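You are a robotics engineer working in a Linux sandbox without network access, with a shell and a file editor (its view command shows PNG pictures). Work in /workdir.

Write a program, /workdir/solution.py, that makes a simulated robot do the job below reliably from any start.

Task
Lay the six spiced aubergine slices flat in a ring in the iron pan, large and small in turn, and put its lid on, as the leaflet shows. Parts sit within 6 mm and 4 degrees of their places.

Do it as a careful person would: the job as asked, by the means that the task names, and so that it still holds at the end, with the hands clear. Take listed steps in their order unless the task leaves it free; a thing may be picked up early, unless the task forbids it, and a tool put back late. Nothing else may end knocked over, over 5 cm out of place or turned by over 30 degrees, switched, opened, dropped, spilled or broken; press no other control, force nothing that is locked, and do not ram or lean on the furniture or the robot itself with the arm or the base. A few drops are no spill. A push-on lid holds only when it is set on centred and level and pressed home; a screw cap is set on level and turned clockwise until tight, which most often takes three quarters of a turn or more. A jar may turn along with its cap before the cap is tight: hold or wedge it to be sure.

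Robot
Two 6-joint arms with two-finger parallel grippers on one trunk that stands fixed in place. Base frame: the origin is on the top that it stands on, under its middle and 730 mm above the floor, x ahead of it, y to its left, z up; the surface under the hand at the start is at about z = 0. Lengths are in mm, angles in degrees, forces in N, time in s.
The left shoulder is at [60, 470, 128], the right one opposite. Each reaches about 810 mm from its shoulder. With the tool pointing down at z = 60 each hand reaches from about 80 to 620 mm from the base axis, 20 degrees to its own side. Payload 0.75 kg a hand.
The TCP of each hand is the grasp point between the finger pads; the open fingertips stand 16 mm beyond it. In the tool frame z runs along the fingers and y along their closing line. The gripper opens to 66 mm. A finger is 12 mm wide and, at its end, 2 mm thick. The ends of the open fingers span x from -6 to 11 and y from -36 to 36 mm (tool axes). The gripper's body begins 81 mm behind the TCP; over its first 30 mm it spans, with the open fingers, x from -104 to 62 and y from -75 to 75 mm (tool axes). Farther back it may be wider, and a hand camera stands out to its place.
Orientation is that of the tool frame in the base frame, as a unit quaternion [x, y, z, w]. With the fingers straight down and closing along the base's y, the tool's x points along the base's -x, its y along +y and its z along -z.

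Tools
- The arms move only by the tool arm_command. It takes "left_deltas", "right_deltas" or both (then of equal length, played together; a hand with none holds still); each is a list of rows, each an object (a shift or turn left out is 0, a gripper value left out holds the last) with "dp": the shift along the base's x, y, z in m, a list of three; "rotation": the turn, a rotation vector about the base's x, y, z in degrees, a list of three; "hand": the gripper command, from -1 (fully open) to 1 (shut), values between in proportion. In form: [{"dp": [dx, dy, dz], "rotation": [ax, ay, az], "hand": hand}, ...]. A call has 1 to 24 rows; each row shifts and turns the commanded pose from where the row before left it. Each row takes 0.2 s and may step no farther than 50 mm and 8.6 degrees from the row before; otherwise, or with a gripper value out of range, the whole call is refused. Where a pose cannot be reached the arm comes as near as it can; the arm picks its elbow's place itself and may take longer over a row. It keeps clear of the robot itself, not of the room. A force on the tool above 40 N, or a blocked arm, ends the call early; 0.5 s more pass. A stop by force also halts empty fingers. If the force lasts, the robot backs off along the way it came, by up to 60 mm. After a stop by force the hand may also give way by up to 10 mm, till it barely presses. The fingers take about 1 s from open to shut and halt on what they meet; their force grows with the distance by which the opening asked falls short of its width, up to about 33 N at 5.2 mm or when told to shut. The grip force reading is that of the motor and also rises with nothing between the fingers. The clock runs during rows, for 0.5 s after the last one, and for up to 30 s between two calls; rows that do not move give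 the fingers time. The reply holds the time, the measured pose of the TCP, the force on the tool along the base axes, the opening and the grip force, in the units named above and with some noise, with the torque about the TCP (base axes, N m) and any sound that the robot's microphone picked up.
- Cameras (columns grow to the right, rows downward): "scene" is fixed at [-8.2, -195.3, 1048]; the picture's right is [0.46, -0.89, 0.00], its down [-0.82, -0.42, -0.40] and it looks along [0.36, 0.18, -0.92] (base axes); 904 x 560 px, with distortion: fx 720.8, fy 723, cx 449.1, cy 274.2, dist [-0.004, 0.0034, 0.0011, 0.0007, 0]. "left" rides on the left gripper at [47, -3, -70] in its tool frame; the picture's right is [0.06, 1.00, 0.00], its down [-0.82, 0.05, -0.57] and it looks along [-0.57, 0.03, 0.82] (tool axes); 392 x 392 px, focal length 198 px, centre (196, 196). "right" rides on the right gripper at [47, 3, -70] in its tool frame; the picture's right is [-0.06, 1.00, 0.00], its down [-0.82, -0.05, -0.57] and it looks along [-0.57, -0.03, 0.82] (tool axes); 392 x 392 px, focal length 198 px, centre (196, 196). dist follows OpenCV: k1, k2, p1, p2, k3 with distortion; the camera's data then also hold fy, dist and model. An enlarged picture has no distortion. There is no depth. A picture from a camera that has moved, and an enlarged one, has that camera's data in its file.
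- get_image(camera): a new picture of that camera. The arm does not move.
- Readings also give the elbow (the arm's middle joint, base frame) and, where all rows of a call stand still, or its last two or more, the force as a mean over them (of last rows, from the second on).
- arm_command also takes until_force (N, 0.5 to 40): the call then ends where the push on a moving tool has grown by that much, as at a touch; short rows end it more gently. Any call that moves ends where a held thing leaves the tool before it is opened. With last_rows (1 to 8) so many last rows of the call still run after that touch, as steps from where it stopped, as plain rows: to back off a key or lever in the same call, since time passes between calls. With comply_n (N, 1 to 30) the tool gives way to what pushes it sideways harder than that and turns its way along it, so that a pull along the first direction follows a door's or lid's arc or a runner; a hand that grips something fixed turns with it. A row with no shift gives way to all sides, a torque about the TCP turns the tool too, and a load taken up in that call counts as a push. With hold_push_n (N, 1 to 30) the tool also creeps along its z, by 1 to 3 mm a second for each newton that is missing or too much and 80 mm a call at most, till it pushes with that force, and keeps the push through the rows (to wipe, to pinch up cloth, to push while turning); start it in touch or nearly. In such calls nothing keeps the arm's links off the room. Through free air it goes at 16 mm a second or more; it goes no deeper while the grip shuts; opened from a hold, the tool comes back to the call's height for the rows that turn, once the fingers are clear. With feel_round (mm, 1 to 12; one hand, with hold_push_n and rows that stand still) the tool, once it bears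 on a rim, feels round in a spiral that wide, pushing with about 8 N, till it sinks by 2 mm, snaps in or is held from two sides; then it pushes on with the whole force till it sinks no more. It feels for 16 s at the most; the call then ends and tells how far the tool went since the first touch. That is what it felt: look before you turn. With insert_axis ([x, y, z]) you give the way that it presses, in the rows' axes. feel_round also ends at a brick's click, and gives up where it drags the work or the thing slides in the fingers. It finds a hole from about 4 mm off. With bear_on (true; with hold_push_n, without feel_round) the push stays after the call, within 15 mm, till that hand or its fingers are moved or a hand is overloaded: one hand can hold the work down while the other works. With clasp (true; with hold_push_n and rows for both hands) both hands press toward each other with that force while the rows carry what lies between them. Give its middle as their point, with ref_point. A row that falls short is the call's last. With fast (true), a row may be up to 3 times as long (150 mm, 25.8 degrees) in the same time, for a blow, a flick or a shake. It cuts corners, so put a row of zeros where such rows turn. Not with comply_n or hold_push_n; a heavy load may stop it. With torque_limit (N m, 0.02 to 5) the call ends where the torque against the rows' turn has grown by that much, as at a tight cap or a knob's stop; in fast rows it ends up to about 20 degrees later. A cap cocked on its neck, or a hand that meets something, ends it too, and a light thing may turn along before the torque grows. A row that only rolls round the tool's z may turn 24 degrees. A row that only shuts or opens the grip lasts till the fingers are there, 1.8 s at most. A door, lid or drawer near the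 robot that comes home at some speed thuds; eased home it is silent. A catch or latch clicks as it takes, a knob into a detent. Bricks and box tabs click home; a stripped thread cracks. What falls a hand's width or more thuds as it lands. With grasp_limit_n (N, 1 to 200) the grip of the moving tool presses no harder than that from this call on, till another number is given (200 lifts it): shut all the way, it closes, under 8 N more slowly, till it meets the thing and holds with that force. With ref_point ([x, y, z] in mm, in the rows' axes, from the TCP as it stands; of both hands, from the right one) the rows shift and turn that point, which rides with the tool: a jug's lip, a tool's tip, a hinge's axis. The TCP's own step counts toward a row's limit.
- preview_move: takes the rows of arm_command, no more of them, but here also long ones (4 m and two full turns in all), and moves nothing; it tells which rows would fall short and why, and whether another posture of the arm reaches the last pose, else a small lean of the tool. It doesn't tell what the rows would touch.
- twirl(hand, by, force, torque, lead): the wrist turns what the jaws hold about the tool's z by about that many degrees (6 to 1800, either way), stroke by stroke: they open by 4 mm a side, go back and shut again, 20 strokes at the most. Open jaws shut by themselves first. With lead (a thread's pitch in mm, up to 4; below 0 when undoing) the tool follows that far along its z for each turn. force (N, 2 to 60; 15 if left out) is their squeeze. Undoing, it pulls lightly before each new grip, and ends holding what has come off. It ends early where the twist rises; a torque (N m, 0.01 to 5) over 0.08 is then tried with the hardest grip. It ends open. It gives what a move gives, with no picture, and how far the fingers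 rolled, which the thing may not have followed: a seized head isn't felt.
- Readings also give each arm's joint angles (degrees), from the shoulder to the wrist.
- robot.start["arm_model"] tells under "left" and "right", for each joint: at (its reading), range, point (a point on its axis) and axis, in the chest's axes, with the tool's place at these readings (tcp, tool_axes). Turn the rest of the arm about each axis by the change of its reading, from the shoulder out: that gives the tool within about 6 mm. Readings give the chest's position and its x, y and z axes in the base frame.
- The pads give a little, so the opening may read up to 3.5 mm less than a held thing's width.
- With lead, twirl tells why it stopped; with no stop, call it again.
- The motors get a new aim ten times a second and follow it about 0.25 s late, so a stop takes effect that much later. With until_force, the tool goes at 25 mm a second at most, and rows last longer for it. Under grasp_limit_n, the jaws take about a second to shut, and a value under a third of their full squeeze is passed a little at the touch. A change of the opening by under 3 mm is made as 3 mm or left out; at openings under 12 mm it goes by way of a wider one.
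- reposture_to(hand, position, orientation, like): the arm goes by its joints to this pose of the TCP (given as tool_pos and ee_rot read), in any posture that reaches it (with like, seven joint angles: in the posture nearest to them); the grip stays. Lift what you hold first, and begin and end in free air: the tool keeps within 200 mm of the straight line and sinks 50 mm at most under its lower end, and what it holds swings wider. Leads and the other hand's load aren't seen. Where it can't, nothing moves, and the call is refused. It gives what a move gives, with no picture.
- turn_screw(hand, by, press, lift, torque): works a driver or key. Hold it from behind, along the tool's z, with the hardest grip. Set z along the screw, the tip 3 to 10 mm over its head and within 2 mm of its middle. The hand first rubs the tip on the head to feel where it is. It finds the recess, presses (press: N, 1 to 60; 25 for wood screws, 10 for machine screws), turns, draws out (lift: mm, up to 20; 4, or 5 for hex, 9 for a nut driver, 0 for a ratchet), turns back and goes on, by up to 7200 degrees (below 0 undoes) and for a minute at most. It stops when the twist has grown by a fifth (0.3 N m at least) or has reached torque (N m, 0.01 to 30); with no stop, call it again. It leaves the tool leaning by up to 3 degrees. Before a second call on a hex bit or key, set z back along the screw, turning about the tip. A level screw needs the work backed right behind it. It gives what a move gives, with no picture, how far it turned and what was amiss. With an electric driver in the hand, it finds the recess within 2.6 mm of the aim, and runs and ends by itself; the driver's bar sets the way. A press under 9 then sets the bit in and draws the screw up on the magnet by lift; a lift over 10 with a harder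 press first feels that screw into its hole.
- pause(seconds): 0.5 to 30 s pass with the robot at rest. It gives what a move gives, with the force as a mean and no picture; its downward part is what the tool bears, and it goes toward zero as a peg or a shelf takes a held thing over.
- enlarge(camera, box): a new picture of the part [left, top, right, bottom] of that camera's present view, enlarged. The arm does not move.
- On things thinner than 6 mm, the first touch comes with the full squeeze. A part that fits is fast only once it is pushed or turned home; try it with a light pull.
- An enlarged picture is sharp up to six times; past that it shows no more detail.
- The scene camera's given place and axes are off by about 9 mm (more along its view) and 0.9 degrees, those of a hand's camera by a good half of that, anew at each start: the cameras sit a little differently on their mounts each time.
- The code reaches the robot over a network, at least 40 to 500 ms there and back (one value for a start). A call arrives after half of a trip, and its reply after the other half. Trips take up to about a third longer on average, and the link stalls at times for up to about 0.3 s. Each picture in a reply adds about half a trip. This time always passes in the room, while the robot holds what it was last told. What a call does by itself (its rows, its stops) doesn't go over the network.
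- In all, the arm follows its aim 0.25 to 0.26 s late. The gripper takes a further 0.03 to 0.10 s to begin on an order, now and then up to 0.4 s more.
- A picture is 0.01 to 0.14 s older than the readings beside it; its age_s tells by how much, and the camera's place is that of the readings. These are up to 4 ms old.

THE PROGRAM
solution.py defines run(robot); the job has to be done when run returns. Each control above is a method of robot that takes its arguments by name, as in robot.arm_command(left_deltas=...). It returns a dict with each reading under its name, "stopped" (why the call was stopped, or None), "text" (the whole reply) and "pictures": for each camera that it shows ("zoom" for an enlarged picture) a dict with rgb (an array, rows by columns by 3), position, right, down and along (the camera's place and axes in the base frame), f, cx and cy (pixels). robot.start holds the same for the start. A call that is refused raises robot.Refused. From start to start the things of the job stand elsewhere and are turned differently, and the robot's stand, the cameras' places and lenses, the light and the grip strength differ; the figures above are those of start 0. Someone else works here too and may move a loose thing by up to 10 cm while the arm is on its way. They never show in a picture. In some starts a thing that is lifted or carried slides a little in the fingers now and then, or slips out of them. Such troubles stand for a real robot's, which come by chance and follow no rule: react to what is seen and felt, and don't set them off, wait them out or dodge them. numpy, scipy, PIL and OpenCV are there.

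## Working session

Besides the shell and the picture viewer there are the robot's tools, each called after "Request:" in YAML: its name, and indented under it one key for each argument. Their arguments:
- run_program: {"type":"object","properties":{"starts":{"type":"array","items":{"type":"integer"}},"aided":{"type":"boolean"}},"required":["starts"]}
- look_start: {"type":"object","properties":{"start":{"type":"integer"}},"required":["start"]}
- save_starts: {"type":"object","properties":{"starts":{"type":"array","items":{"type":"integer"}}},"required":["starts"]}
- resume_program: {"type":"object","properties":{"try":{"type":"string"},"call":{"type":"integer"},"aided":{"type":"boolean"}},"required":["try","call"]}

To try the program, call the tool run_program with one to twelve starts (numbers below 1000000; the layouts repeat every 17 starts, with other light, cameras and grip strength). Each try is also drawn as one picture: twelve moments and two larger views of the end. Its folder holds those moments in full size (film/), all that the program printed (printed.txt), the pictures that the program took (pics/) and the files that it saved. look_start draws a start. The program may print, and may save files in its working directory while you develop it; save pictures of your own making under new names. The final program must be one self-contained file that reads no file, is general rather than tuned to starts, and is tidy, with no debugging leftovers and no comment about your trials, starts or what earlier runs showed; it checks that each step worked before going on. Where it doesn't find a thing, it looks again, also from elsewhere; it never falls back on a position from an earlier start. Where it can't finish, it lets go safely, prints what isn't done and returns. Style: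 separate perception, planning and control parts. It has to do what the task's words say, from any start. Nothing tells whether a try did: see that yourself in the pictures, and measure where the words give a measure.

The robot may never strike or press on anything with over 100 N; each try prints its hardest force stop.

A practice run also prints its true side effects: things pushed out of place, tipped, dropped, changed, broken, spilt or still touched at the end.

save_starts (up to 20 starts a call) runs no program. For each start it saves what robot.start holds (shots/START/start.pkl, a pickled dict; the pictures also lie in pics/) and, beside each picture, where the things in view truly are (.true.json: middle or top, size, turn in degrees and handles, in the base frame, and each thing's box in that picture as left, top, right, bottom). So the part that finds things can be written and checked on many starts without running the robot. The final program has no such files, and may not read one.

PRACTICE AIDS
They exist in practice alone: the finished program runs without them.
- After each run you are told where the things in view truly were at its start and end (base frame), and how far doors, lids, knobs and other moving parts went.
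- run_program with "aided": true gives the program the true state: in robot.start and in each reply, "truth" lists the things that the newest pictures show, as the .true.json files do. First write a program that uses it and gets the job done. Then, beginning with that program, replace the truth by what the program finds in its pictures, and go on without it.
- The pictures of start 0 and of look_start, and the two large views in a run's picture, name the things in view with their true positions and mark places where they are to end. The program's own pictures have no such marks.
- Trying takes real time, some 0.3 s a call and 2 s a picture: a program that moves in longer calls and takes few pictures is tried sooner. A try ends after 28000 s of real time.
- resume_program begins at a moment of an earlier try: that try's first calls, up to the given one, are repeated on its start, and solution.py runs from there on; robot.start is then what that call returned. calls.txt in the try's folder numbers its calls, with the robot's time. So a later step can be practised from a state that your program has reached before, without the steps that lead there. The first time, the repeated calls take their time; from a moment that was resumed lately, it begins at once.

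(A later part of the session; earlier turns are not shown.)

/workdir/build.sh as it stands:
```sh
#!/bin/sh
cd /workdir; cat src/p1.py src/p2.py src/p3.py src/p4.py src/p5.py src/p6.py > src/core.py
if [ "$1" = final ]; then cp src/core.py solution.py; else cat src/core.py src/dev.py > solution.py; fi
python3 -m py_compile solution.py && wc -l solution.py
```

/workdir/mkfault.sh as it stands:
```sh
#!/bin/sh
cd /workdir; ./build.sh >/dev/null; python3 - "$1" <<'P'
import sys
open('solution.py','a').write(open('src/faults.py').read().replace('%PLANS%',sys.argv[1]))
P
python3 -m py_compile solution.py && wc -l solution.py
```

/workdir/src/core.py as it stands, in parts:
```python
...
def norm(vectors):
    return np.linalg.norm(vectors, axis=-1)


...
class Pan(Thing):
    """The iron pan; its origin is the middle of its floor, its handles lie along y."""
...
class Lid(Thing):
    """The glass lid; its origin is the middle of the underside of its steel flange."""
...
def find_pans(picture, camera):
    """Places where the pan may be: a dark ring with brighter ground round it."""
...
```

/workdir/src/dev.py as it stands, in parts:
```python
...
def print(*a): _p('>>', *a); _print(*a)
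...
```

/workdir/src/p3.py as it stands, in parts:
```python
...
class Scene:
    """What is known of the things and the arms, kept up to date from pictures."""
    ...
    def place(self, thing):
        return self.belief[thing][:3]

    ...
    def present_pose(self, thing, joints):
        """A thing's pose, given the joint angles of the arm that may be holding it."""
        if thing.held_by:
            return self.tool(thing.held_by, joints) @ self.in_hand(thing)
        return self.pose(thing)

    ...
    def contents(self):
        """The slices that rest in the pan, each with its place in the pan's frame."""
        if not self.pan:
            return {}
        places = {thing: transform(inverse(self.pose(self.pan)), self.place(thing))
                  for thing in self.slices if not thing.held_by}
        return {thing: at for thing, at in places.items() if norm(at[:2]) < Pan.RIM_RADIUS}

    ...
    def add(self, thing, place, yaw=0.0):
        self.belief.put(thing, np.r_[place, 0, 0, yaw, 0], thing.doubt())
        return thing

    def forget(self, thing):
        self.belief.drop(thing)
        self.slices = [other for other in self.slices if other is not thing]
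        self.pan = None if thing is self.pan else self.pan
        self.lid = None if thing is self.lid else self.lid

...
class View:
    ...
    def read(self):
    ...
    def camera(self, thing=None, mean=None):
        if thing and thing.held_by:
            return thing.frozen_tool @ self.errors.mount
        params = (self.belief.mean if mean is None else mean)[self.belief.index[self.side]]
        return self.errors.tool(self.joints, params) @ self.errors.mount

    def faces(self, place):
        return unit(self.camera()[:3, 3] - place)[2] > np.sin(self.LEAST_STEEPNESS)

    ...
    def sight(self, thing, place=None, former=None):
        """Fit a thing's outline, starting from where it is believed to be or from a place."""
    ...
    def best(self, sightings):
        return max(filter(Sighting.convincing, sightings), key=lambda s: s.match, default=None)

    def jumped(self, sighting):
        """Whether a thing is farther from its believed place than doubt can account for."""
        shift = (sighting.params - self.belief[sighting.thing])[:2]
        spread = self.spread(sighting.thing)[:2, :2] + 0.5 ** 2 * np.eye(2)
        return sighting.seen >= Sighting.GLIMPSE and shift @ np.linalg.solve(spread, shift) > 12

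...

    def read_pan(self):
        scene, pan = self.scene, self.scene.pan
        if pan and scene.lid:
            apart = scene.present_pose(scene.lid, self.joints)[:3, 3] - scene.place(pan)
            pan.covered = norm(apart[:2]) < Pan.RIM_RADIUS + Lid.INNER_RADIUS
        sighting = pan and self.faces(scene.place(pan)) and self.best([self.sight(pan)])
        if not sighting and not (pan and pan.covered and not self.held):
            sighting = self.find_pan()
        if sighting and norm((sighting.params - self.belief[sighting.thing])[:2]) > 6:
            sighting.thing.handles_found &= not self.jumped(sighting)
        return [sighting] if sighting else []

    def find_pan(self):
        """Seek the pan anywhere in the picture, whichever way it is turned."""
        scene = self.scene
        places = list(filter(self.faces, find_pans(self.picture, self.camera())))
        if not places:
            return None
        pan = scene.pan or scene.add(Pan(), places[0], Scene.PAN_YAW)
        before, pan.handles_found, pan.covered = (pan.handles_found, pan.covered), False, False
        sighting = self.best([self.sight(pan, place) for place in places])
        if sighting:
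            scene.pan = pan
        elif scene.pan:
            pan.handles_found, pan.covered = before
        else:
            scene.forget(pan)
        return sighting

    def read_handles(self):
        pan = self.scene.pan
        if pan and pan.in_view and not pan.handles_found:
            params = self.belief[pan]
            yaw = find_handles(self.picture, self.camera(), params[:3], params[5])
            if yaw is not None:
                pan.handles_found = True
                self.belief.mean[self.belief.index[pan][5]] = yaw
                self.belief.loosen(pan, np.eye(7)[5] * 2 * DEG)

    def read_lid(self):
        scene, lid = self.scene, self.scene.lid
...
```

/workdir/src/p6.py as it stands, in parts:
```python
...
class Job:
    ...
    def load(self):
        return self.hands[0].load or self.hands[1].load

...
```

View /workdir/runs/018_start5/pics/000_scene.png

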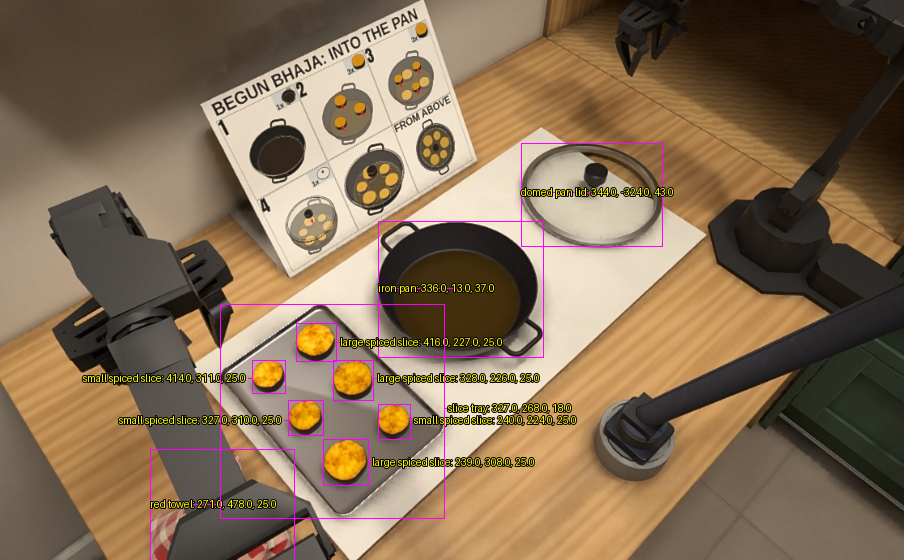

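Request:
run_program:
  starts: [0,1,3,4]
  aided: true

```text
start 0: the program ran to its end; ended at 631 s after 362 calls; force stops 0; side effects: none; picture: runs/019_start0/film.png
truly, at the start (base frame, mm): iron pan middle [343.0, 22.0, 37.0], turned -88.0 degrees; large spiced slice middle [242.0, 316.0, 25.0], turned -88.0 degrees; small spiced slice middle [244.0, 233.0, 25.0], turned -18.0 degrees; large spiced slice middle [332.0, 235.0, 25.0], turned 52.0 degrees; small spiced slice middle [418.0, 322.0, 25.0], turned 122.0 degrees; large spiced slice middle [420.0, 237.0, 25.0], turned -168.0 degrees; small spiced slice middle [330.0, 319.0, 25.0], turned -98.0 degrees; domed pan lid middle [349.0, -279.0, 43.0], turned -162.0 degrees; slice tray middle [331.0, 277.0, 18.0], turned -88.0 degrees; red towel middle [271.0, 478.0, 25.0], its own corners [[364.0, 406.0, 1.0], [257.0, 498.0, 1.0], [221.0, 412.0, 1.0], [352.0, 522.0, 1.0]], 21% lying open; white styling board middle [339.0, 2.0, 6.0], turned -88.0 degrees
truly, at the end (base frame, mm): iron pan middle [343.0, 22.0, 37.0], turned -88.0 degrees; large spiced slice middle [397.0, 57.0, 25.0], turned -45.0 degrees; small spiced slice middle [290.0, -12.0, 25.0], turned -22.0 degrees; large spiced slice middle [344.0, -42.0, 25.0], turned 30.0 degrees; small spiced slice middle [340.0, 86.0, 25.0], turned 94.0 degrees; large spiced slice middle [286.0, 54.0, 25.0], turned 131.0 degrees; small spiced slice middle [401.0, -8.0, 25.0], turned -165.0 degrees; domed pan lid middle [351.0, -277.0, 43.0], turned -161.0 degrees; red towel middle [271.0, 478.0, 25.0], its own corners [[364.0, 406.0, 1.0], [257.0, 498.0, 1.0], [221.0, 412.0, 1.0], [352.0, 522.0, 1.0]], 21% lying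 open; slice tray middle [331.0, 277.0, 18.0], turned -88.0 degrees
FAULT mislay Slice [5.3 7.  0. ]
FAULT pan [-19.9 -14.5] -11
FAULT tray Slice [54.8 22.5]
Trouble: it is no longer there
FAULT mislay Slice [-6.1 -1.5  0. ]
FAULT one Lid [ 25.9 -67.8]
Trouble: it is no longer there
FAULT pan [ 15.9 -29.8] 6
Trouble: the pan is not where it was
Trouble: the pan is not to be seen
Trouble: the pan is not to be seen
Trouble: the pan is not to be seen
Trouble: the pan is not to be seen
Trouble: the pan is not to be seen
Trouble: the pan is not to be seen
Trouble: the pan is not to be seen
Trouble: the pan is not to be seen
Trouble: the pan is not to be seen
Trouble: the pan is not to be seen
Not done: the lid
TRUE [1.2 1.1 2.  1.5 0.8 1.3] (array([   8., -299.,  -44.]), 0)
takes 11 warn 0   EST [36.2, 29.3, 31.4, 28.8, 32.1, 36.4] pan [364.4  -7.  -82.9] lid [  -7.9 -269.6  -42.6] [-0.3  0.3]

start 1: the program ran to its end; ended at 559 s after 353 calls; force stops 0; side effects: none; picture: runs/019_start1/film.png
truly, at the start (base frame, mm): iron pan middle [347.0, 11.0, 37.0], turned -89.0 degrees; large spiced slice middle [250.0, 306.0, 25.0], turned -89.0 degrees; small spiced slice middle [251.0, 222.0, 25.0], turned -19.0 degrees; large spiced slice middle [339.0, 224.0, 25.0], turned 51.0 degrees; small spiced slice middle [425.0, 309.0, 25.0], turned 121.0 degrees; large spiced slice middle [427.0, 225.0, 25.0], turned -169.0 degrees; small spiced slice middle [338.0, 307.0, 25.0], turned -99.0 degrees; domed pan lid middle [255.0, -269.0, 43.0], turned -7.0 degrees; red towel middle [271.0, 478.0, 25.0], its own corners [[364.0, 406.0, 1.0], [257.0, 498.0, 1.0], [221.0, 412.0, 1.0], [352.0, 522.0, 1.0]], 21% lying open; slice tray middle [338.0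, 265.0, 18.0], turned -89.0 degrees
truly, at the end (base frame, mm): iron pan middle [347.0, 11.0, 37.0], turned -89.0 degrees; large spiced slice middle [401.0, 45.0, 25.0], turned -50.0 degrees; small spiced slice middle [293.0, -24.0, 25.0], turned -22.0 degrees; large spiced slice middle [350.0, -54.0, 25.0], turned 30.0 degrees; small spiced slice middle [346.0, 75.0, 25.0], turned 101.0 degrees; large spiced slice middle [291.0, 42.0, 25.0], turned 133.0 degrees; small spiced slice middle [405.0, -21.0, 25.0], turned -158.0 degrees; domed pan lid middle [254.0, -267.0, 43.0], turned -8.0 degrees; red towel middle [271.0, 478.0, 25.0], its own corners [[364.0, 406.0, 1.0], [257.0, 498.0, 1.0], [221.0, 412.0, 1.0], [352.0, 522.0, 1.0]], 21% lying open; slice tray middle [338.0, 265.0, 18.0], turned -89.0 degrees; white styling board middle [343.0, -9.0, 6.0], turned -89.0 degrees
FAULT mislay Slice [7.9 3.  0. ]
FAULT pan [ -5.8 -20. ] -20
Trouble: the pan is not where it was
FAULT tray Slice [-78.9   1.9]
Trouble: it is no longer there
Trouble: it is no longer there
FAULT mislay Slice [8.4 2.2 0. ]
FAULT one Lid [ 74.  -48.8]
Trouble: it is no longer there
FAULT pan [-29.7 -16.5] 9
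Trouble: the pan is not where it was
Trouble: the pan is not to be seen
Trouble: the pan is not to be seen
Trouble: the pan is not to be seen
Trouble: the pan is not to be seen
Trouble: the pan is not to be seen
Trouble: the pan is not to be seen
Trouble: the pan is not to be seen
Trouble: the pan is not to be seen
Not done: the lid
TRUE [2.1 1.3 0.  2.2 0.1 2.2] (array([ -93., -278.,  -44.]), 0)
takes 12 warn 0   EST [25.5, 35.2, 42.2, 28.8, 21.8, 33.2] pan [318.8  -1.6 -79.7] lid [ -59.7 -264.   -43.7] [-0.4  0.5]

start 3: the program ran to its end; ended at 777 s after 371 calls; force stops 0; side effects: none; picture: runs/019_start3/film.png
truly, at the start (base frame, mm): iron pan middle [334.0, 21.0, 37.0], turned -93.0 degrees; large spiced slice middle [254.0, 322.0, 25.0], turned -93.0 degrees; small spiced slice middle [251.0, 238.0, 25.0], turned -23.0 degrees; large spiced slice middle [339.0, 234.0, 25.0], turned 47.0 degrees; small spiced slice middle [430.0, 314.0, 25.0], turned 117.0 degrees; large spiced slice middle [426.0, 230.0, 25.0], turned -173.0 degrees; small spiced slice middle [342.0, 318.0, 25.0], turned -103.0 degrees; domed pan lid middle [286.0, -314.0, 43.0], turned 90.0 degrees; red towel middle [271.0, 478.0, 25.0], its own corners [[364.0, 406.0, 1.0], [257.0, 498.0, 1.0], [221.0, 412.0, 1.0], [352.0, 522.0, 1.0]], 21% lying open; slice tray middle [340.0, 276.0, 18.0], turned -93.0 degrees
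truly, at the end (base frame, mm): iron pan middle [334.0, 21.0, 37.0], turned -93.0 degrees; large spiced slice middle [281.0, 56.0, 25.0], turned -114.0 degrees; small spiced slice middle [276.0, -10.0, 25.0], turned -34.0 degrees; large spiced slice middle [332.0, -43.0, 25.0], turned 25.0 degrees; small spiced slice middle [339.0, 85.0, 25.0], turned 115.0 degrees; large spiced slice middle [394.0, 54.0, 25.0], turned -21.0 degrees; small spiced slice middle [388.0, -14.0, 25.0], turned -175.0 degrees; domed pan lid middle [287.0, -314.0, 43.0], turned 91.0 degrees; red towel middle [271.0, 478.0, 25.0], its own corners [[364.0, 406.0, 1.0], [257.0, 498.0, 1.0], [221.0, 412.0, 1.0], [352.0, 522.0, 1.0]], 21% lying open; slice tray middle [340.0, 276.0, 18.0], turned -93.0 degrees; white styling board middle [328.0, 1.0, 6.0], turned -93.0 degrees
FAULT mislay Slice [3.8 7.7 0. ]
FAULT pan [13.3 44.9] -15
Trouble: the pan is not where it was
FAULT tray Slice [ -9.8 -66.3]
FAULT mislay Slice [6.  2.8 0. ]
Trouble: it is no longer there
Trouble: it is no longer there
FAULT one Lid [20.  26.2]
Trouble: it is no longer there
FAULT pan [ -0.1 -35.9] -10
Trouble: the pan is not where it was
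Trouble: the pan is not to be seen
Trouble: the pan is not to be seen
Trouble: the pan is not to be seen
Trouble: the pan is not to be seen
Trouble: the pan is not to be seen
Trouble: the pan is not to be seen
Trouble: the pan is not to be seen
Trouble: the pan is not to be seen
Not done: the lid
TRUE [1.4 4.9 0.7 0.4 1.7 2.2] (array([ -47., -335.,  -44.]), 0)
takes 12 warn 0   EST [35.5, 19.5, 27.9, 44.6, 38.1, 23.6] pan [ 334.   -15.7 -102.6] lid [ -46.2 -298.7  -42.9] [-0.1  0.4]

start 4: the program ran to its end; ended at 566 s after 363 calls; force stops 0; side effects: none; picture: runs/019_start4/film.png
truly, at the start (base frame, mm): iron pan middle [356.0, 0.0, 37.0], turned -90.0 degrees; large spiced slice middle [263.0, 297.0, 25.0], turned -90.0 degrees; small spiced slice middle [263.0, 213.0, 25.0], turned -20.0 degrees; large spiced slice middle [351.0, 213.0, 25.0], turned 50.0 degrees; small spiced slice middle [439.0, 297.0, 25.0], turned 120.0 degrees; large spiced slice middle [439.0, 213.0, 25.0], turned -170.0 degrees; small spiced slice middle [351.0, 297.0, 25.0], turned -100.0 degrees; domed pan lid middle [387.0, -355.0, 43.0], turned -91.0 degrees; slice tray middle [351.0, 255.0, 18.0], turned -90.0 degrees; red towel middle [271.0, 478.0, 25.0], its own corners [[364.0, 406.0, 1.0], [257.0, 498.0, 1.0], [221.0, 412.0, 1.0], [352.0, 522.0, 1.0]], 21% lying open; white styling board middle [351.0, -20.0, 6.0], turned -90.0 degrees
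truly, at the end (base frame, mm): iron pan middle [356.0, 0.0, 37.0], turned -90.0 degrees; large spiced slice middle [412.0, 33.0, 25.0], turned -62.0 degrees; small spiced slice middle [301.0, -32.0, 25.0], turned -38.0 degrees; large spiced slice middle [358.0, -64.0, 25.0], turned 25.0 degrees; small spiced slice middle [356.0, 63.0, 25.0], turned 105.0 degrees; large spiced slice middle [302.0, 33.0, 25.0], turned 137.0 degrees; small spiced slice middle [414.0, -31.0, 25.0], turned -169.0 degrees; domed pan lid middle [387.0, -355.0, 43.0], turned -91.0 degrees; slice tray middle [351.0, 255.0, 18.0], turned -90.0 degrees; white styling board middle [351.0, -20.0, 6.0], turned -90.0 degrees
FAULT mislay Slice [-7.8  5.7  0. ]
FAULT pan [-58.3 -13.1] 15
Trouble: the pan is not where it was
FAULT tray Slice [-31.1 -14.1]
Trouble: it is no longer there
FAULT mislay Slice [5.7 4.2 0. ]
Trouble: it is no longer there
FAULT one Lid [ 66.1 -16.1]
Trouble: it is no longer there
FAULT pan [-37.8  12.3] -9
Trouble: the pan is not where it was
Trouble: the pan is not to be seen
Trouble: the pan is not to be seen
Trouble: the pan is not to be seen
Trouble: the pan is not to be seen
Trouble: the pan is not to be seen
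Trouble: the pan is not to be seen
Trouble: the pan is not to be seen
Trouble: the pan is not to be seen
Not done: the lid
TRUE [2.  1.2 1.7 2.8 1.  0.4] (array([  31., -355.,  -44.]), 0)
takes 12 warn 0   EST [19.7, 34.0, 40.1, 38.8, 32.1, 48.3] pan [311.8  18.8 -97.8] lid [  76.6 -369.1  -42.3] [-0.3  0.2]
```

```bash
cd /workdir; python3 - <<'E'
def sub(p,a,b):
    s=open(p).read(); assert s.count(a)==1,(p,a,s.count(a)); open(p,'w').write(s.replace(a,b))
s=open('src/p3.py').read()
a=s.index('    def read_pan(self):'); b=s.index('    def read_handles(self):')
s=s[:a]+'''    def read_pan(self):
        pan = self.scene.pan
        sighting = pan and self.best([self.sight_pan(pan)]) or self.find_pan()
        if sighting and norm((sighting.params - self.belief[sighting.thing])[:2]) > 6:
            sighting.thing.handles_found &= not self.jumped(sighting)
        if self.scene.pan:
            pan = self.scene.pan
            pan.covered = self.under_lid(sighting.params if sighting else self.belief[pan])
        return [sighting] if sighting else []

    def under_lid(self, place):
        """Whether the lid would hide the rim of a pan at a place."""
        lid = self.scene.lid
        if not lid or lid.held_by not in (None, self.side):
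            return False
        apart = self.scene.present_pose(lid, self.joints)[:2, 3] - place[:2]
        return norm(apart) < Pan.RIM_RADIUS + Lid.INNER_RADIUS

    def sight_pan(self, pan, place=None):
        pan.covered = self.under_lid(self.belief[pan] if place is None else place)
        return self.sight(pan, place)

    def find_pan(self):
        """Seek the pan anywhere in the picture, whichever way it is turned."""
        scene = self.scene
        places = list(filter(self.faces, find_pans(self.picture, self.camera())))
        if not places:
            return None
        pan = scene.pan or scene.add(Pan(), places[0], Scene.PAN_YAW)
        handles_were_found, pan.handles_found = pan.handles_found, False
        sighting = self.best([self.sight_pan(pan, place) for place in places])
        if sighting:
            scene.pan = pan
        elif scene.pan:
            pan.handles_found = handles_were_found
        else:
            scene.forget(pan)
        return sighting

'''+s[b:]
s=s.replace('''        pan = self.scene.pan
        sighting = pan and self.best([self.sight_pan(pan)]) or self.find_pan()
''','''        pan = self.scene.pan
        sighting = pan and self.faces(self.scene.place(pan)) and self.best([self.sight_pan(pan)])
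        sighting = sighting or self.find_pan()
''')
open('src/p3.py','w').write(s)
sub('src/p6.py','''        self.find_pan()
        unseen = set(scene.contents())
''','''        scene.pan.handles_found &= scene.pan.covered
        self.find_pan()
        unseen = set(scene.contents())
''')
E
./build.sh; grep -v '    move' runs/019_start3/dev.txt | grep -n 'EST\|>>\|TAKE' | cut -c1-200 | head -60; cat tmp/pan.py
```

```text
1785 solution.py
7:TAKE lar [336.7 234.8  24.9   0.2  -0.    0.    0. ] lean 9 cost 0.0
13:  EST [1.5, 99.0, 99.0, 63.0, 99.0, 65.5] pan [332.   20.3 -92.4]
15:TAKE lar [425.6 230.9  25.   -0.3  -0.7   0.   -0. ] lean 9 cost 0.0
19:>> FAULT mislay Slice [3.8 7.7 0. ]
22:  EST [1.1, 8.4, 99.0, 63.9, 63.2, 65.0] pan [333.1  20.3 -92.4]
24:TAKE lar [392.1  59.1  23.9   0.2  -0.2  -0.   -0. ] lean 9 cost 2.5
30:  EST [1.5, 0.7, 99.0, 63.9, 63.4, 65.3] pan [333.4  19.8 -92.6]
32:TAKE lar [253.6 321.8  24.9  -0.1  -0.    0.    0.2] lean 0 cost 0.0
36:>> FAULT pan [13.3 44.9] -15
38:  EST [17.8, 19.6, 99.0, 48.4, 46.1, 79.3] pan [ 334.2   18.7 -107.8]
39:>> Trouble: the pan is not where it was
48:  EST [1.1, 3.4, 2.1, 63.9, 61.4, 63.1] pan [334.3  20.2 -92.4]
50:TAKE sma [342.5 318.1  25.1   0.1  -0.3  -0.    0. ] lean 9 cost 0.0
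56:  EST [0.9, 3.8, 0.3, 1.0, 60.6, 64.0] pan [335.1  20.1 -92.4]
58:>> FAULT tray Slice [ -9.8 -66.3]
59:TAKE lar [390.   52.9  24.    1.6  -1.3   0.    0.4] lean 0 cost 1.4
63:>> FAULT mislay Slice [6.  2.8 0. ]
66:  EST [1.3, 4.8, 0.3, 0.7, 63.7, 64.0] pan [334.9  20.7 -92.4]
68:TAKE sma [240.8 171.   25.4   0.4  -0.3  -0.   -0. ] lean 0 cost 0.0
71:  EST [1.2, 4.5, 0.4, 0.7, 63.6, 64.1] pan [334.9  20.6 -92.3]
72:>> Trouble: it is no longer there
76:TAKE sma [250.5 238.5  23.7   0.1  -0.5  -0.   -0. ] lean 0 cost 0.0
82:  EST [1.2, 4.9, 0.6, 0.8, 63.4, 1.9] pan [334.7  20.5 -92.3]
84:TAKE sma [420.9 248.   24.9   0.1   0.   -0.    0.1] lean 0 cost 0.2
87:  EST [1.2, 5.0, 0.7, 0.8, 63.4, 2.3] pan [334.7  20.5 -92.3]
88:>> Trouble: it is no longer there
92:TAKE sma [430.7 314.8  24.7   1.4   0.8   0.    0. ] lean 0 cost 0.3
98:  EST [1.3, 4.5, 0.3, 0.9, 1.4, 2.6] pan [334.9  20.7 -92.3]
105:>> FAULT one Lid [20.  26.2]
106:TAKE Lid [ 307.8 -290.2   18.8   -0.4    0.4    0.    -0.2] lean 9 cost 0.0
109:  EST [1.4, 4.8, 0.5, 1.0, 2.3, 2.3] pan [334.3  20.6 -92.4] lid [ -45.7 -335.7  -42.9] [-0.1  0.2]
110:>> Trouble: it is no longer there
115:TAKE Lid [ 287.8 -315.1   19.6   -0.1    0.4   -0.    -0.1] lean 9 cost 0.5
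119:>> FAULT pan [ -0.1 -35.9] -10
121:  EST [1.2, 5.4, 0.9, 45.4, 2.3, 24.1] pan [ 334.   -15.8 -102.6] lid [ -46.2 -298.6  -42.9] [-0.1  0.4]
122:>> Trouble: the pan is not where it was
129:>> Trouble: the pan is not to be seen
136:>> Trouble: the pan is not to be seen
143:>> Trouble: the pan is not to be seen
150:>> Trouble: the pan is not to be seen
157:>> Trouble: the pan is not to be seen
164:>> Trouble: the pan is not to be seen
171:>> Trouble: the pan is not to be seen
178:>> Trouble: the pan is not to be seen
179:  EST [35.5, 19.5, 27.9, 44.6, 38.1, 23.6] pan [ 334.   -15.7 -102.6] lid [ -46.2 -298.7  -42.9] [-0.1  0.4]
180:>> Not done: the lid
from replay import *
import glob
def truth(e,name): return next((t for t in e[6] or [] if name in t['name']),None)
for d in sorted(sum([glob.glob('/workdir/runs/'+a) for a in sys.argv[1:]],[])):
    run=d.split('/')[-1]; st={}; out=[]; lids=[]
    def rel(sc): return sc.place(sc.pan)-np.mean([sc.place(t) for t in st['ref']],axis=0)
    def pre(k,sc,e):
        st['pan']=sc.pan; st['ref']=[t for t in sc.slices if not t.held_by]
        st['b']={t:sc.place(t)-sc.place(sc.pan) for t in st['ref']} if sc.pan else {}
    def cb(k,sc,e,sg):
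        if k>3 and sc.pan is not st['pan']: out.append(f'{k}:NEWPAN')
        elif k>3:
            d=[norm((sc.place(t)-sc.place(sc.pan)-b)[:2]) for t,b in st['b'].items() if t in sc.slices]
            if d and np.median(d)>2.5: out.append('%d:jump%.0f(%s)'%(k,np.median(d),' '.join('%.2f/%.2f'%(s.seen,s.match) for s in sg if s.thing is sc.pan)))
        if len(sc.slices)!=6 and k>3: out.append(f'{k}:n={len(sc.slices)}')
        for s in sg:
            if s.thing is sc.lid and sc.lid.on_pan and len(lids)<3:
                tl,tp=truth(e,'lid'),truth(e,'iron pan'); lids.append('%.2f %s'%(s.match,(sc.place(sc.lid)-lid_place(sc)-(np.array(tl['centre'])-tp['centre']-[0,0,50]))[:2]))
    replay(run,cb,pre,stop=62); print(run,*out[:6],'| lid',*lids,flush=True)
```

```bash
cd /workdir; grep -v '    move' runs/019_start3/dev.txt | sed -n '24,66p' | cut -c1-220; cd tmp; python3 - <<'E'
import pickle,numpy as np
from score import score
EV=pickle.load(open('../runs/019_start3/ev.pkl','rb')); O=[e for e in EV if e[0]=='observe']
for k in range(14,42):
    print(k,[t['centre'] for t in O[k][6] if t['name'].startswith('large') and t['centre'][1]<120])
E
```

```text
TAKE lar [392.1  59.1  23.9   0.2  -0.2  -0.   -0. ] lean 9 cost 2.5
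  pic 14 t=110 l [391.8  58.7 109.3] d [-0.  -0.1 -0. ] n=6 Pan:0.29/0.99 lar:1.00/1.00
  pic 15 t=117 l [393.8  59.6  59.6] d [-0.1 -0.2  0. ] n=6 Pan:0.18/0.94 lar:1.00/1.00
  width 55.4
  pic 16 t=137 l [392.4  49.5 102.2] d [0.  0.6 0.1] n=6 lar:0.72/0.93 Pan:0.19/1.00 lar:0.38/1.00 held [ 2.5 -0.8 12. ] [ 0.3 -0.6]
  pic 17 t=143 l [390.8  50.5  60.7] d [-0.   0.1 -0.5] n=6 lar:0.72/0.97 Pan:0.20/0.82 held [ 2.2 -0.6 12. ] [ 0.6 -1.3]
  EST [1.5, 0.7, 99.0, 63.9, 63.4, 65.3] pan [333.4  19.8 -92.6]
  pic 18 t=155 l [386.1  51.2  99. ] d [ 0.3 -0.3  0.6] n=6 Pan:0.31/0.96 lar:1.00/1.00 lar:0.42/1.00
TAKE lar [253.6 321.8  24.9  -0.1  -0.    0.    0.2] lean 0 cost 0.0
  pic 19 t=162 l [256.3 322.8 111.3] d [-0.9  1.7 -0.8] n=6 lar:1.00/1.00 sma:0.97/1.00 sma:0.70/0.96
  pic 20 t=167 l [255.5 319.7  59.9] d [-0.3  0.1 -0.2] n=6 lar:1.00/1.00 sma:0.78/0.97
  width 55.8
>> FAULT pan [13.3 44.9] -15
  pic 21 t=179 l [308.7 106.7  97.1] d [ 0.6 -1.6 -0.6] n=6 lar:0.75/0.93 Pan:0.48/0.90 lar:0.70/1.00 lar:0.65/1.00 held [ 3.5 -0.1 11.7] [-0.3  0.1]
  EST [17.8, 19.6, 99.0, 48.4, 46.1, 79.3] pan [ 334.2   18.7 -107.8]
>> Trouble: the pan is not where it was
  pic 22 t=192 r [316.6 -49.2 201.1] d [ 5.7 -8.2  2.3] n=6 Pan:0.75/0.91 lar:1.00/1.00 lar:1.00/1.00 held [ 3.5 -0.1 11.7] [-0.3  0.1]
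  pic 23 t=197 r [281.3 -11.2 188.4] d [-5.   2.3  0.8] n=6 Pan:0.80/0.96 lar:1.00/1.00 lar:1.00/1.00 sma:0.50/1.00 held [ 3.5 -0.1 11.7] [-0.3  0.1]
  pic 24 t=203 r [348.5 -16.  144. ] d [ 1.3  0.6 -1.5] n=6 Pan:0.70/0.93 lar:0.90/0.97 lar:1.00/1.00 held [ 3.5 -0.1 11.7] [-0.3  0.1]
  pic 25 t=207 r [311.7 -43.1 208.4] d [ 0.1 -0.7  0.9] n=6 Pan:0.78/0.92 lar:1.00/1.00 lar:1.00/1.00 held [ 3.5 -0.1 11.7] [-0.3  0.1]
  pic 26 t=211 r [308.8  -6.4 146.7] d [-0.5  0.3 -0.9] n=6 Pan:0.68/0.92 lar:1.00/1.00 lar:1.00/1.00 held [ 3.5 -0.1 11.7] [-0.3  0.1]
  pic 27 t=217 r [344.6 -16.3 148.2] d [ 0.5  0.7 -0.1] n=6 Pan:0.72/0.93 lar:0.97/0.97 lar:1.00/1.00 held [ 3.5 -0.1 11.7] [-0.3  0.1]
  pic 28 t=227 l [281.6  51.2 100. ] d [-0.6  0.8  1.6] n=6 lar:0.78/0.90 Pan:0.55/0.98 lar:1.00/1.00 held [ 4.4 -0.  19.5] [-0.4 -0.2]
  pic 29 t=230 l [282.9  50.   68.3] d [-0.2 -0.2 -0.2] n=6 lar:0.78/1.00 Pan:0.42/0.95 lar:1.00/1.00 held [ 4.5  0.  19.6] [-0.7 -0.4]
  EST [1.1, 3.4, 2.1, 63.9, 61.4, 63.1] pan [334.3  20.2 -92.4]
  pic 30 t=244 l [286.2  50.7  98.3] d [0.4 0.3 0.1] n=6 Pan:0.54/0.94 lar:1.00/1.00 lar:1.00/1.00
TAKE sma [342.5 318.1  25.1   0.1  -0.3  -0.    0. ] lean 9 cost 0.0
  pic 31 t=251 l [344.3 316.5 111.7] d [-0.   1.  -0.6] n=6 sma:1.00/1.00 sma:0.38/1.00 sma:0.97/0.90
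  pic 32 t=255 l [343.9 317.2  59.9] d [-0.1 -0.1  0.2] n=6 sma:1.00/1.00 sma:1.00/1.00
  width 43.2
  pic 33 t=268 l [387.8 -17.2  97. ] d [ 0.5 -1.2  0.6] n=6 sma:0.65/1.00 Pan:0.21/0.97 lar:0.40/1.00 lar:0.33/1.00 held [ 2.7  0.1 10. ] [-0.  -0.3]
  pic 34 t=276 l [387.1 -15.6  60.9] d [-0.2  0.1 -0.3] n=6 sma:0.65/1.00 Pan:0.15/0.95 lar:0.40/1.00 held [ 2.7  0.3 10.2] [ 0.  -0.4]
  EST [0.9, 3.8, 0.3, 1.0, 60.6, 64.0] pan [335.1  20.1 -92.4]
  pic 35 t=294 l [392.3 -13.9 101.1] d [ 0.5 -0.   0.7] n=6 Pan:0.29/0.99 lar:0.45/1.00 lar:0.65/1.00 sma:1.00/1.00
>> FAULT tray Slice [ -9.8 -66.3]
TAKE lar [390.   52.9  24.    1.6  -1.3   0.    0.4] lean 0 cost 1.4
  pic 36 t=300 l [388.6  49.6 105. ] d [-0.3  0.3 -0.7] n=6 Pan:0.50/0.95 lar:1.00/1.00 lar:1.00/1.00 lar:0.40/1.00 sma:1.00/1.00
  pic 37 t=306 l [388.1  50.   58.1] d [-0.1  0.1 -0.5] n=6 Pan:0.36/0.97 lar:1.00/1.00 lar:1.00/1.00 sma:1.00/1.00
  width 55.2
>> FAULT mislay Slice [6.  2.8 0. ]
  pic 38 t=325 l [396.1  52.1 101.5] d [-1.3 -0.9  0.2] n=6 lar:0.75/0.93 Pan:0.22/0.97 sma:1.00/1.00 held [ 1.8 -0.5 16.9] [ 2.8 -2.1]
  pic 39 t=330 l [398.4  53.7  66.5] d [-0.2 -0.1 -0.3] n=6 lar:0.78/0.97 Pan:0.17/0.91 sma:1.00/1.00 held [ 1.5 -0.4 17.2] [ 2.6 -1.9]
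  EST [1.3, 4.8, 0.3, 0.7, 63.7, 64.0] pan [334.9  20.7 -92.4]
14 [[332.0, -43.0, 25.0], [392.0, 60.0, 25.0]]
15 [[332.0, -43.0, 25.0], [392.0, 60.0, 25.0]]
16 [[332.0, -43.0, 25.0], [391.0, 51.0, 92.0]]
17 [[332.0, -43.0, 25.0], [389.0, 51.0, 51.0]]
18 [[332.0, -43.0, 25.0], [389.0, 53.0, 25.0]]
19 [[332.0, -43.0, 25.0], [389.0, 53.0, 25.0]]
20 [[332.0, -43.0, 25.0], [389.0, 53.0, 25.0]]
21 [[306.0, 112.0, 88.0], [332.0, -43.0, 25.0], [389.0, 53.0, 25.0]]
22 [[332.0, -43.0, 25.0], [389.0, 53.0, 25.0]]
23 [[332.0, -43.0, 25.0], [389.0, 53.0, 25.0]]
24 [[332.0, -43.0, 25.0], [389.0, 53.0, 25.0]]
25 [[332.0, -43.0, 25.0], [389.0, 53.0, 25.0]]
26 [[332.0, -43.0, 25.0], [389.0, 53.0, 25.0]]
27 [[332.0, -43.0, 25.0], [389.0, 53.0, 25.0]]
28 [[278.0, 57.0, 84.0], [332.0, -43.0, 25.0], [389.0, 53.0, 25.0]]
29 [[280.0, 56.0, 51.0], [332.0, -43.0, 25.0], [389.0, 53.0, 25.0]]
30 [[281.0, 56.0, 25.0], [332.0, -43.0, 25.0], [389.0, 53.0, 25.0]]
31 [[281.0, 56.0, 25.0], [332.0, -43.0, 25.0], [389.0, 53.0, 25.0]]
32 [[281.0, 56.0, 25.0], [332.0, -43.0, 25.0], [389.0, 53.0, 25.0]]
33 [[281.0, 56.0, 25.0], [332.0, -43.0, 25.0], [389.0, 53.0, 25.0]]
34 [[281.0, 56.0, 25.0], [332.0, -43.0, 25.0], [389.0, 53.0, 25.0]]
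35 [[281.0, 56.0, 25.0], [332.0, -43.0, 25.0], [389.0, 53.0, 25.0]]
36 [[281.0, 56.0, 25.0], [332.0, -43.0, 25.0], [389.0, 53.0, 25.0]]
37 [[281.0, 56.0, 25.0], [332.0, -43.0, 25.0], [389.0, 53.0, 25.0]]
38 [[281.0, 56.0, 25.0], [332.0, -43.0, 25.0], [393.0, 52.0, 86.0]]
39 [[281.0, 56.0, 25.0], [332.0, -43.0, 25.0], [396.0, 53.0, 51.0]]
40 [[281.0, 56.0, 25.0], [332.0, -43.0, 25.0], [394.0, 54.0, 25.0]]
41 [[281.0, 56.0, 25.0], [332.0, -43.0, 25.0], [394.0, 54.0, 25.0]]
```

```bash
cd /workdir; ./mkfault.sh "{('lay','Slice',1):('drop',(0.35,0.7)),('lay','Slice',5):('drop',(0.6,1.0)),('lay','Lid',0):('pan',(20,60)),('lay','Lid',1):('mislay',(7,14))}"
```

```text
1833 solution.py
```

Request:
run_program:
  starts: [0,1,4,5,7,8]
  aided: true

```text
start 0: the program ran to its end; ended at 1595 s after 838 calls; force stops 0; side effects: none; picture: runs/020_start0/film.png
truly, at the start (base frame, mm): iron pan middle [343.0, 22.0, 37.0], turned -88.0 degrees; large spiced slice middle [242.0, 316.0, 25.0], turned -88.0 degrees; small spiced slice middle [244.0, 233.0, 25.0], turned -18.0 degrees; large spiced slice middle [332.0, 235.0, 25.0], turned 52.0 degrees; small spiced slice middle [418.0, 322.0, 25.0], turned 122.0 degrees; large spiced slice middle [420.0, 237.0, 25.0], turned -168.0 degrees; small spiced slice middle [330.0, 319.0, 25.0], turned -98.0 degrees; domed pan lid middle [349.0, -279.0, 43.0], turned -162.0 degrees; slice tray middle [331.0, 277.0, 18.0], turned -88.0 degrees; red towel middle [271.0, 478.0, 25.0], its own corners [[364.0, 406.0, 1.0], [257.0, 498.0, 1.0], [221.0, 412.0, 1.0], [352.0, 522.0, 1.0]], 21% lying open; white styling board middle [339.0, 2.0, 6.0], turned -88.0 degrees
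truly, at the end (base frame, mm): iron pan middle [343.0, 22.0, 37.0], turned -88.0 degrees; large spiced slice middle [289.0, 52.0, 25.0], turned -82.0 degrees; small spiced slice middle [322.0, 103.0, 37.0], turned -163.0 degrees; large spiced slice middle [346.0, -41.0, 25.0], turned 30.0 degrees; small spiced slice middle [287.0, -10.0, 25.0], turned 69.0 degrees; large spiced slice middle [397.0, 55.0, 25.0], turned -141.0 degrees; small spiced slice middle [401.0, -8.0, 25.0], turned -169.0 degrees; domed pan lid middle [349.0, -279.0, 43.0], turned -162.0 degrees; red towel middle [271.0, 478.0, 25.0], its own corners [[364.0, 406.0, 1.0], [257.0, 498.0, 1.0], [221.0, 412.0, 1.0], [352.0, 522.0, 1.0]], 21% lying open; slice tray middle [331.0, 277.0, 18.0], turned -88.0 degrees
FAULT drop Slice 0.4
Trouble: fake slip
FAULT drop Slice 0.88
Trouble: fake slip
Trouble: a small slice is not to be seen
Trouble: a small slice is not to be seen
Trouble: a small slice is not to be seen
Trouble: a small slice is not to be seen
Trouble: a small slice is not to be seen
Trouble: a small slice is not to be seen
Trouble: a small slice is not to be seen
Trouble: a small slice is not to be seen
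Trouble: a small slice is not to be seen
Trouble: a small slice is not to be seen
Trouble: a small slice is not to be seen
Not done: the ring of slices and the lid
TRUE [ 1.2  1.   2.5  1.5 75.3  2.6] (array([   6., -301.,  -44.]), 0)
takes 7 warn 0   EST [1.1, 0.8, 1.7, 2.6, 62.4, 1.7] pan [348.9  22.3 -88.5]

start 1: the program ran to its end; ended at 419 s after 233 calls; force stops 0; side effects: none; picture: runs/020_start1/film.png
truly, at the start (base frame, mm): iron pan middle [347.0, 11.0, 37.0], turned -89.0 degrees; large spiced slice middle [250.0, 306.0, 25.0], turned -89.0 degrees; small spiced slice middle [251.0, 222.0, 25.0], turned -19.0 degrees; large spiced slice middle [339.0, 224.0, 25.0], turned 51.0 degrees; small spiced slice middle [425.0, 309.0, 25.0], turned 121.0 degrees; large spiced slice middle [427.0, 225.0, 25.0], turned -169.0 degrees; small spiced slice middle [338.0, 307.0, 25.0], turned -99.0 degrees; domed pan lid middle [255.0, -269.0, 43.0], turned -7.0 degrees; red towel middle [271.0, 478.0, 25.0], its own corners [[364.0, 406.0, 1.0], [257.0, 498.0, 1.0], [221.0, 412.0, 1.0], [352.0, 522.0, 1.0]], 21% lying open; slice tray middle [338.0, 265.0, 18.0], turned -89.0 degrees
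truly, at the end (base frame, mm): iron pan middle [347.0, 11.0, 37.0], turned -89.0 degrees; large spiced slice middle [293.0, 42.0, 25.0], turned -70.0 degrees; small spiced slice middle [293.0, -21.0, 25.0], turned 106.0 degrees; large spiced slice middle [350.0, -54.0, 25.0], turned 31.0 degrees; small spiced slice middle [346.0, 75.0, 25.0], turned 111.0 degrees; large spiced slice middle [401.0, 43.0, 25.0], turned -145.0 degrees; small spiced slice middle [404.0, -21.0, 25.0], turned -159.0 degrees; domed pan lid middle [347.0, 9.0, 87.0], turned 7.0 degrees; red towel middle [271.0, 478.0, 25.0], its own corners [[364.0, 406.0, 1.0], [257.0, 498.0, 1.0], [221.0, 412.0, 1.0], [352.0, 522.0, 1.0]], 21% lying open; slice tray middle [338.0, 266.0, 18.0], turned -89.0 degrees; white styling board middle [343.0, -9.0, 6.0], turned -89.0 degrees
FAULT drop Slice 0.37
Trouble: fake slip
FAULT drop Slice 0.84
Trouble: fake slip
FAULT pan [ -5.7 -19.9] -20
Trouble: the pan is not where it was
FAULT mislay Lid [-13.8   0.3   0. ]
Trouble: the pan is not where it was
Done.
TRUE [ 2.1  1.3  2.   1.4  0.1 51.3] (array([ 0., -2.,  0.]), 0)
takes 9 warn 0   EST [1.8, 0.4, 1.4, 1.6, 0.9, 0.6] pan [345.7  13.1 -88.7] lid [-0.7 -0.3 -0.1] [-0.  0.]

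start 4: the program ran to its end; ended at 767 s after 442 calls; force stops 0; side effects: none; picture: runs/020_start4/film.png
truly, at the start (base frame, mm): iron pan middle [356.0, 0.0, 37.0], turned -90.0 degrees; large spiced slice middle [263.0, 297.0, 25.0], turned -90.0 degrees; small spiced slice middle [263.0, 213.0, 25.0], turned -20.0 degrees; large spiced slice middle [351.0, 213.0, 25.0], turned 50.0 degrees; small spiced slice middle [439.0, 297.0, 25.0], turned 120.0 degrees; large spiced slice middle [439.0, 213.0, 25.0], turned -170.0 degrees; small spiced slice middle [351.0, 297.0, 25.0], turned -100.0 degrees; domed pan lid middle [387.0, -355.0, 43.0], turned -91.0 degrees; slice tray middle [351.0, 255.0, 18.0], turned -90.0 degrees; red towel middle [271.0, 478.0, 25.0], its own corners [[364.0, 406.0, 1.0], [257.0, 498.0, 1.0], [221.0, 412.0, 1.0], [352.0, 522.0, 1.0]], 21% lying open; white styling board middle [351.0, -20.0, 6.0], turned -90.0 degrees
truly, at the end (base frame, mm): iron pan middle [356.0, 0.0, 37.0], turned -90.0 degrees; large spiced slice middle [302.0, 32.0, 25.0], turned -159.0 degrees; small spiced slice middle [263.0, 212.0, 25.0], turned -20.0 degrees; large spiced slice middle [358.0, -63.0, 25.0], turned 25.0 degrees; small spiced slice middle [412.0, -30.0, 25.0], turned 40.0 degrees; large spiced slice middle [410.0, 32.0, 25.0], turned -153.0 degrees; small spiced slice middle [310.0, 32.0, 43.0], turned -126.0 degrees; domed pan lid middle [387.0, -355.0, 43.0], turned -91.0 degrees; slice tray middle [351.0, 255.0, 18.0], turned -90.0 degrees
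FAULT drop Slice 0.49
Trouble: fake slip
FAULT drop Slice 0.96
Trouble: fake slip
Trouble: it is no longer there
Trouble: it is no longer there
Trouble: it is no longer there
Trouble: it is no longer there
Trouble: it is no longer there
Trouble: it is no longer there
Trouble: it is no longer there
Trouble: it is no longer there
Trouble: it is no longer there
Trouble: it is no longer there
Trouble: it is no longer there
Not done: the ring of slices and the lid
TRUE [ 2.2  1.4  1.4  2.1 99.  99. ] (array([  31., -355.,  -44.]), 0)
takes 17 warn 0   EST [1.6, 0.8, 99.0, 1.8, 63.2, 65.4] pan [348.7   4.8 -89.5]

start 5: the program ran to its end; ended at 602 s after 276 calls; force stops 0; side effects: none; picture: runs/020_start5/film.png
truly, at the start (base frame, mm): iron pan middle [336.0, 13.0, 37.0], turned -89.0 degrees; large spiced slice middle [239.0, 308.0, 25.0], turned -89.0 degrees; small spiced slice middle [240.0, 224.0, 25.0], turned -19.0 degrees; large spiced slice middle [328.0, 226.0, 25.0], turned 51.0 degrees; small spiced slice middle [414.0, 311.0, 25.0], turned 121.0 degrees; large spiced slice middle [416.0, 227.0, 25.0], turned -169.0 degrees; small spiced slice middle [327.0, 310.0, 25.0], turned -99.0 degrees; domed pan lid middle [344.0, -324.0, 43.0], turned 84.0 degrees; red towel middle [271.0, 478.0, 25.0], its own corners [[364.0, 406.0, 1.0], [257.0, 498.0, 1.0], [221.0, 412.0, 1.0], [352.0, 522.0, 1.0]], 21% lying open; slice tray middle [327.0, 268.0, 18.0], turned -89.0 degrees
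truly, at the end (base frame, mm): iron pan middle [337.0, 13.0, 37.0], turned -89.0 degrees; large spiced slice middle [389.0, 44.0, 25.0], turned -167.0 degrees; small spiced slice middle [392.0, -18.0, 25.0], turned -61.0 degrees; large spiced slice middle [281.0, 46.0, 25.0], turned 56.0 degrees; small spiced slice middle [338.0, 76.0, 25.0], turned -161.0 degrees; large spiced slice middle [335.0, -50.0, 25.0], turned 159.0 degrees; small spiced slice middle [283.0, -20.0, 25.0], turned -123.0 degrees; domed pan lid middle [335.0, 13.0, 87.0], turned 117.0 degrees; slice tray middle [327.0, 268.0, 18.0], turned -89.0 degrees; white styling board middle [332.0, -7.0, 6.0], turned -89.0 degrees
FAULT drop Slice 0.69
Trouble: fake slip
FAULT drop Slice 0.7
Trouble: fake slip
FAULT pan [39.5 18.7] -16
Trouble: there is no room to set it down
FAULT mislay Lid [ -3.2 -12.2   0. ]
Done.
TRUE [3.3 3.5 2.  1.  2.3 0.9] (array([-2.,  0.,  0.]), 0)
takes 11 warn 0   EST [2.5, 1.5, 2.2, 0.8, 3.0, 1.2] pan [334.   12.1 -88.7] lid [-1.4  0.6 -0.1] [0. 0.]

start 7: the program ran to its end; ended at 1446 s after 831 calls; force stops 0; side effects: none; picture: runs/020_start7/film.png
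truly, at the start (base frame, mm): iron pan middle [343.0, 70.0, 37.0], turned -91.0 degrees; large spiced slice middle [257.0, 368.0, 25.0], turned -91.0 degrees; small spiced slice middle [255.0, 284.0, 25.0], turned -21.0 degrees; large spiced slice middle [343.0, 283.0, 25.0], turned 49.0 degrees; small spiced slice middle [433.0, 365.0, 25.0], turned 119.0 degrees; large spiced slice middle [431.0, 281.0, 25.0], turned -171.0 degrees; small spiced slice middle [345.0, 366.0, 25.0], turned -101.0 degrees; domed pan lid middle [274.0, -248.0, 43.0], turned -55.0 degrees; slice tray middle [344.0, 325.0, 18.0], turned -91.0 degrees; red towel middle [271.0, 528.0, 25.0], its own corners [[364.0, 456.0, 1.0], [257.0, 548.0, 1.0], [221.0, 462.0, 1.0], [352.0, 572.0, 1.0]], 21% lying open
truly, at the end (base frame, mm): iron pan middle [343.0, 70.0, 37.0], turned -91.0 degrees; large spiced slice middle [289.0, 103.0, 25.0], turned -156.0 degrees; small spiced slice middle [281.0, 198.0, 33.0], turned 40.0 degrees; large spiced slice middle [342.0, 5.0, 25.0], turned 9.0 degrees; small spiced slice middle [287.0, 40.0, 25.0], turned 53.0 degrees; large spiced slice middle [402.0, 100.0, 25.0], turned -177.0 degrees; small spiced slice middle [399.0, 36.0, 25.0], turned 174.0 degrees; domed pan lid middle [274.0, -248.0, 43.0], turned -55.0 degrees; red towel middle [271.0, 528.0, 25.0], its own corners [[364.0, 456.0, 1.0], [257.0, 548.0, 1.0], [221.0, 462.0, 1.0], [352.0, 572.0, 1.0]], 21% lying open; slice tray middle [344.0, 325.0, 18.0], turned -91.0 degrees
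FAULT drop Slice 0.53
Trouble: fake slip
FAULT drop Slice 0.8
Trouble: fake slip
Trouble: a small slice is not to be seen
Trouble: a small slice is not to be seen
Trouble: a small slice is not to be seen
Trouble: a small slice is not to be seen
Trouble: a small slice is not to be seen
Trouble: a small slice is not to be seen
Trouble: a small slice is not to be seen
Trouble: a small slice is not to be seen
Trouble: a small slice is not to be seen
Trouble: a small slice is not to be seen
Trouble: a small slice is not to be seen
Not done: the ring of slices and the lid
TRUE [ 1.   3.2  0.9  1.5 99.   1. ] (array([ -69., -318.,  -44.]), 0)
takes 7 warn 0   EST [0.7, 3.2, 1.3, 1.6, 63.9, 1.3] pan [351.8  66.3 -92.3]

start 8: the program ran to its end; ended at 471 s after 253 calls; force stops 0; side effects: none; picture: runs/020_start8/film.png
truly, at the start (base frame, mm): iron pan middle [337.0, 17.0, 37.0], turned -89.0 degrees; large spiced slice middle [237.0, 311.0, 25.0], turned -89.0 degrees; small spiced slice middle [239.0, 227.0, 25.0], turned -19.0 degrees; large spiced slice middle [327.0, 230.0, 25.0], turned 51.0 degrees; small spiced slice middle [412.0, 316.0, 25.0], turned 121.0 degrees; large spiced slice middle [414.0, 232.0, 25.0], turned -169.0 degrees; small spiced slice middle [325.0, 313.0, 25.0], turned -99.0 degrees; domed pan lid middle [361.0, -282.0, 43.0], turned -107.0 degrees; slice tray middle [326.0, 272.0, 18.0], turned -89.0 degrees; red towel middle [271.0, 478.0, 25.0], its own corners [[364.0, 406.0, 1.0], [257.0, 498.0, 1.0], [221.0, 412.0, 1.0], [352.0, 522.0, 1.0]], 21% lying open
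truly, at the end (base frame, mm): iron pan middle [337.0, 17.0, 37.0], turned -89.0 degrees; large spiced slice middle [391.0, 49.0, 25.0], turned -34.0 degrees; small spiced slice middle [391.0, -14.0, 25.0], turned -44.0 degrees; large spiced slice middle [339.0, -49.0, 25.0], turned 32.0 degrees; small spiced slice middle [334.0, 81.0, 25.0], turned -1.0 degrees; large spiced slice middle [279.0, 48.0, 25.0], turned -179.0 degrees; small spiced slice middle [281.0, -16.0, 25.0], turned 174.0 degrees; domed pan lid middle [340.0, 18.0, 87.0], turned -79.0 degrees; red towel middle [271.0, 478.0, 25.0], its own corners [[364.0, 406.0, 1.0], [257.0, 498.0, 1.0], [221.0, 412.0, 1.0], [352.0, 522.0, 1.0]], 21% lying open; slice tray middle [325.0, 272.0, 18.0], turned -89.0 degrees
FAULT drop Slice 0.64
Trouble: fake slip
FAULT drop Slice 0.77
Trouble: fake slip
FAULT pan [ 42.7 -40.3] 4
Trouble: the pan is not where it was
FAULT mislay Lid [-6.2 -4.4  0. ]
Done.
TRUE [ 2.2  1.3  2.   2.  51.9  1.1] (array([3., 1., 0.]), 0)
takes 10 warn 0   EST [2.0, 1.6, 2.6, 2.2, 2.1, 2.2] pan [327.4  13.2 -88.1] lid [ 2.9  1.4 -0. ] [ 0. -0.]
```

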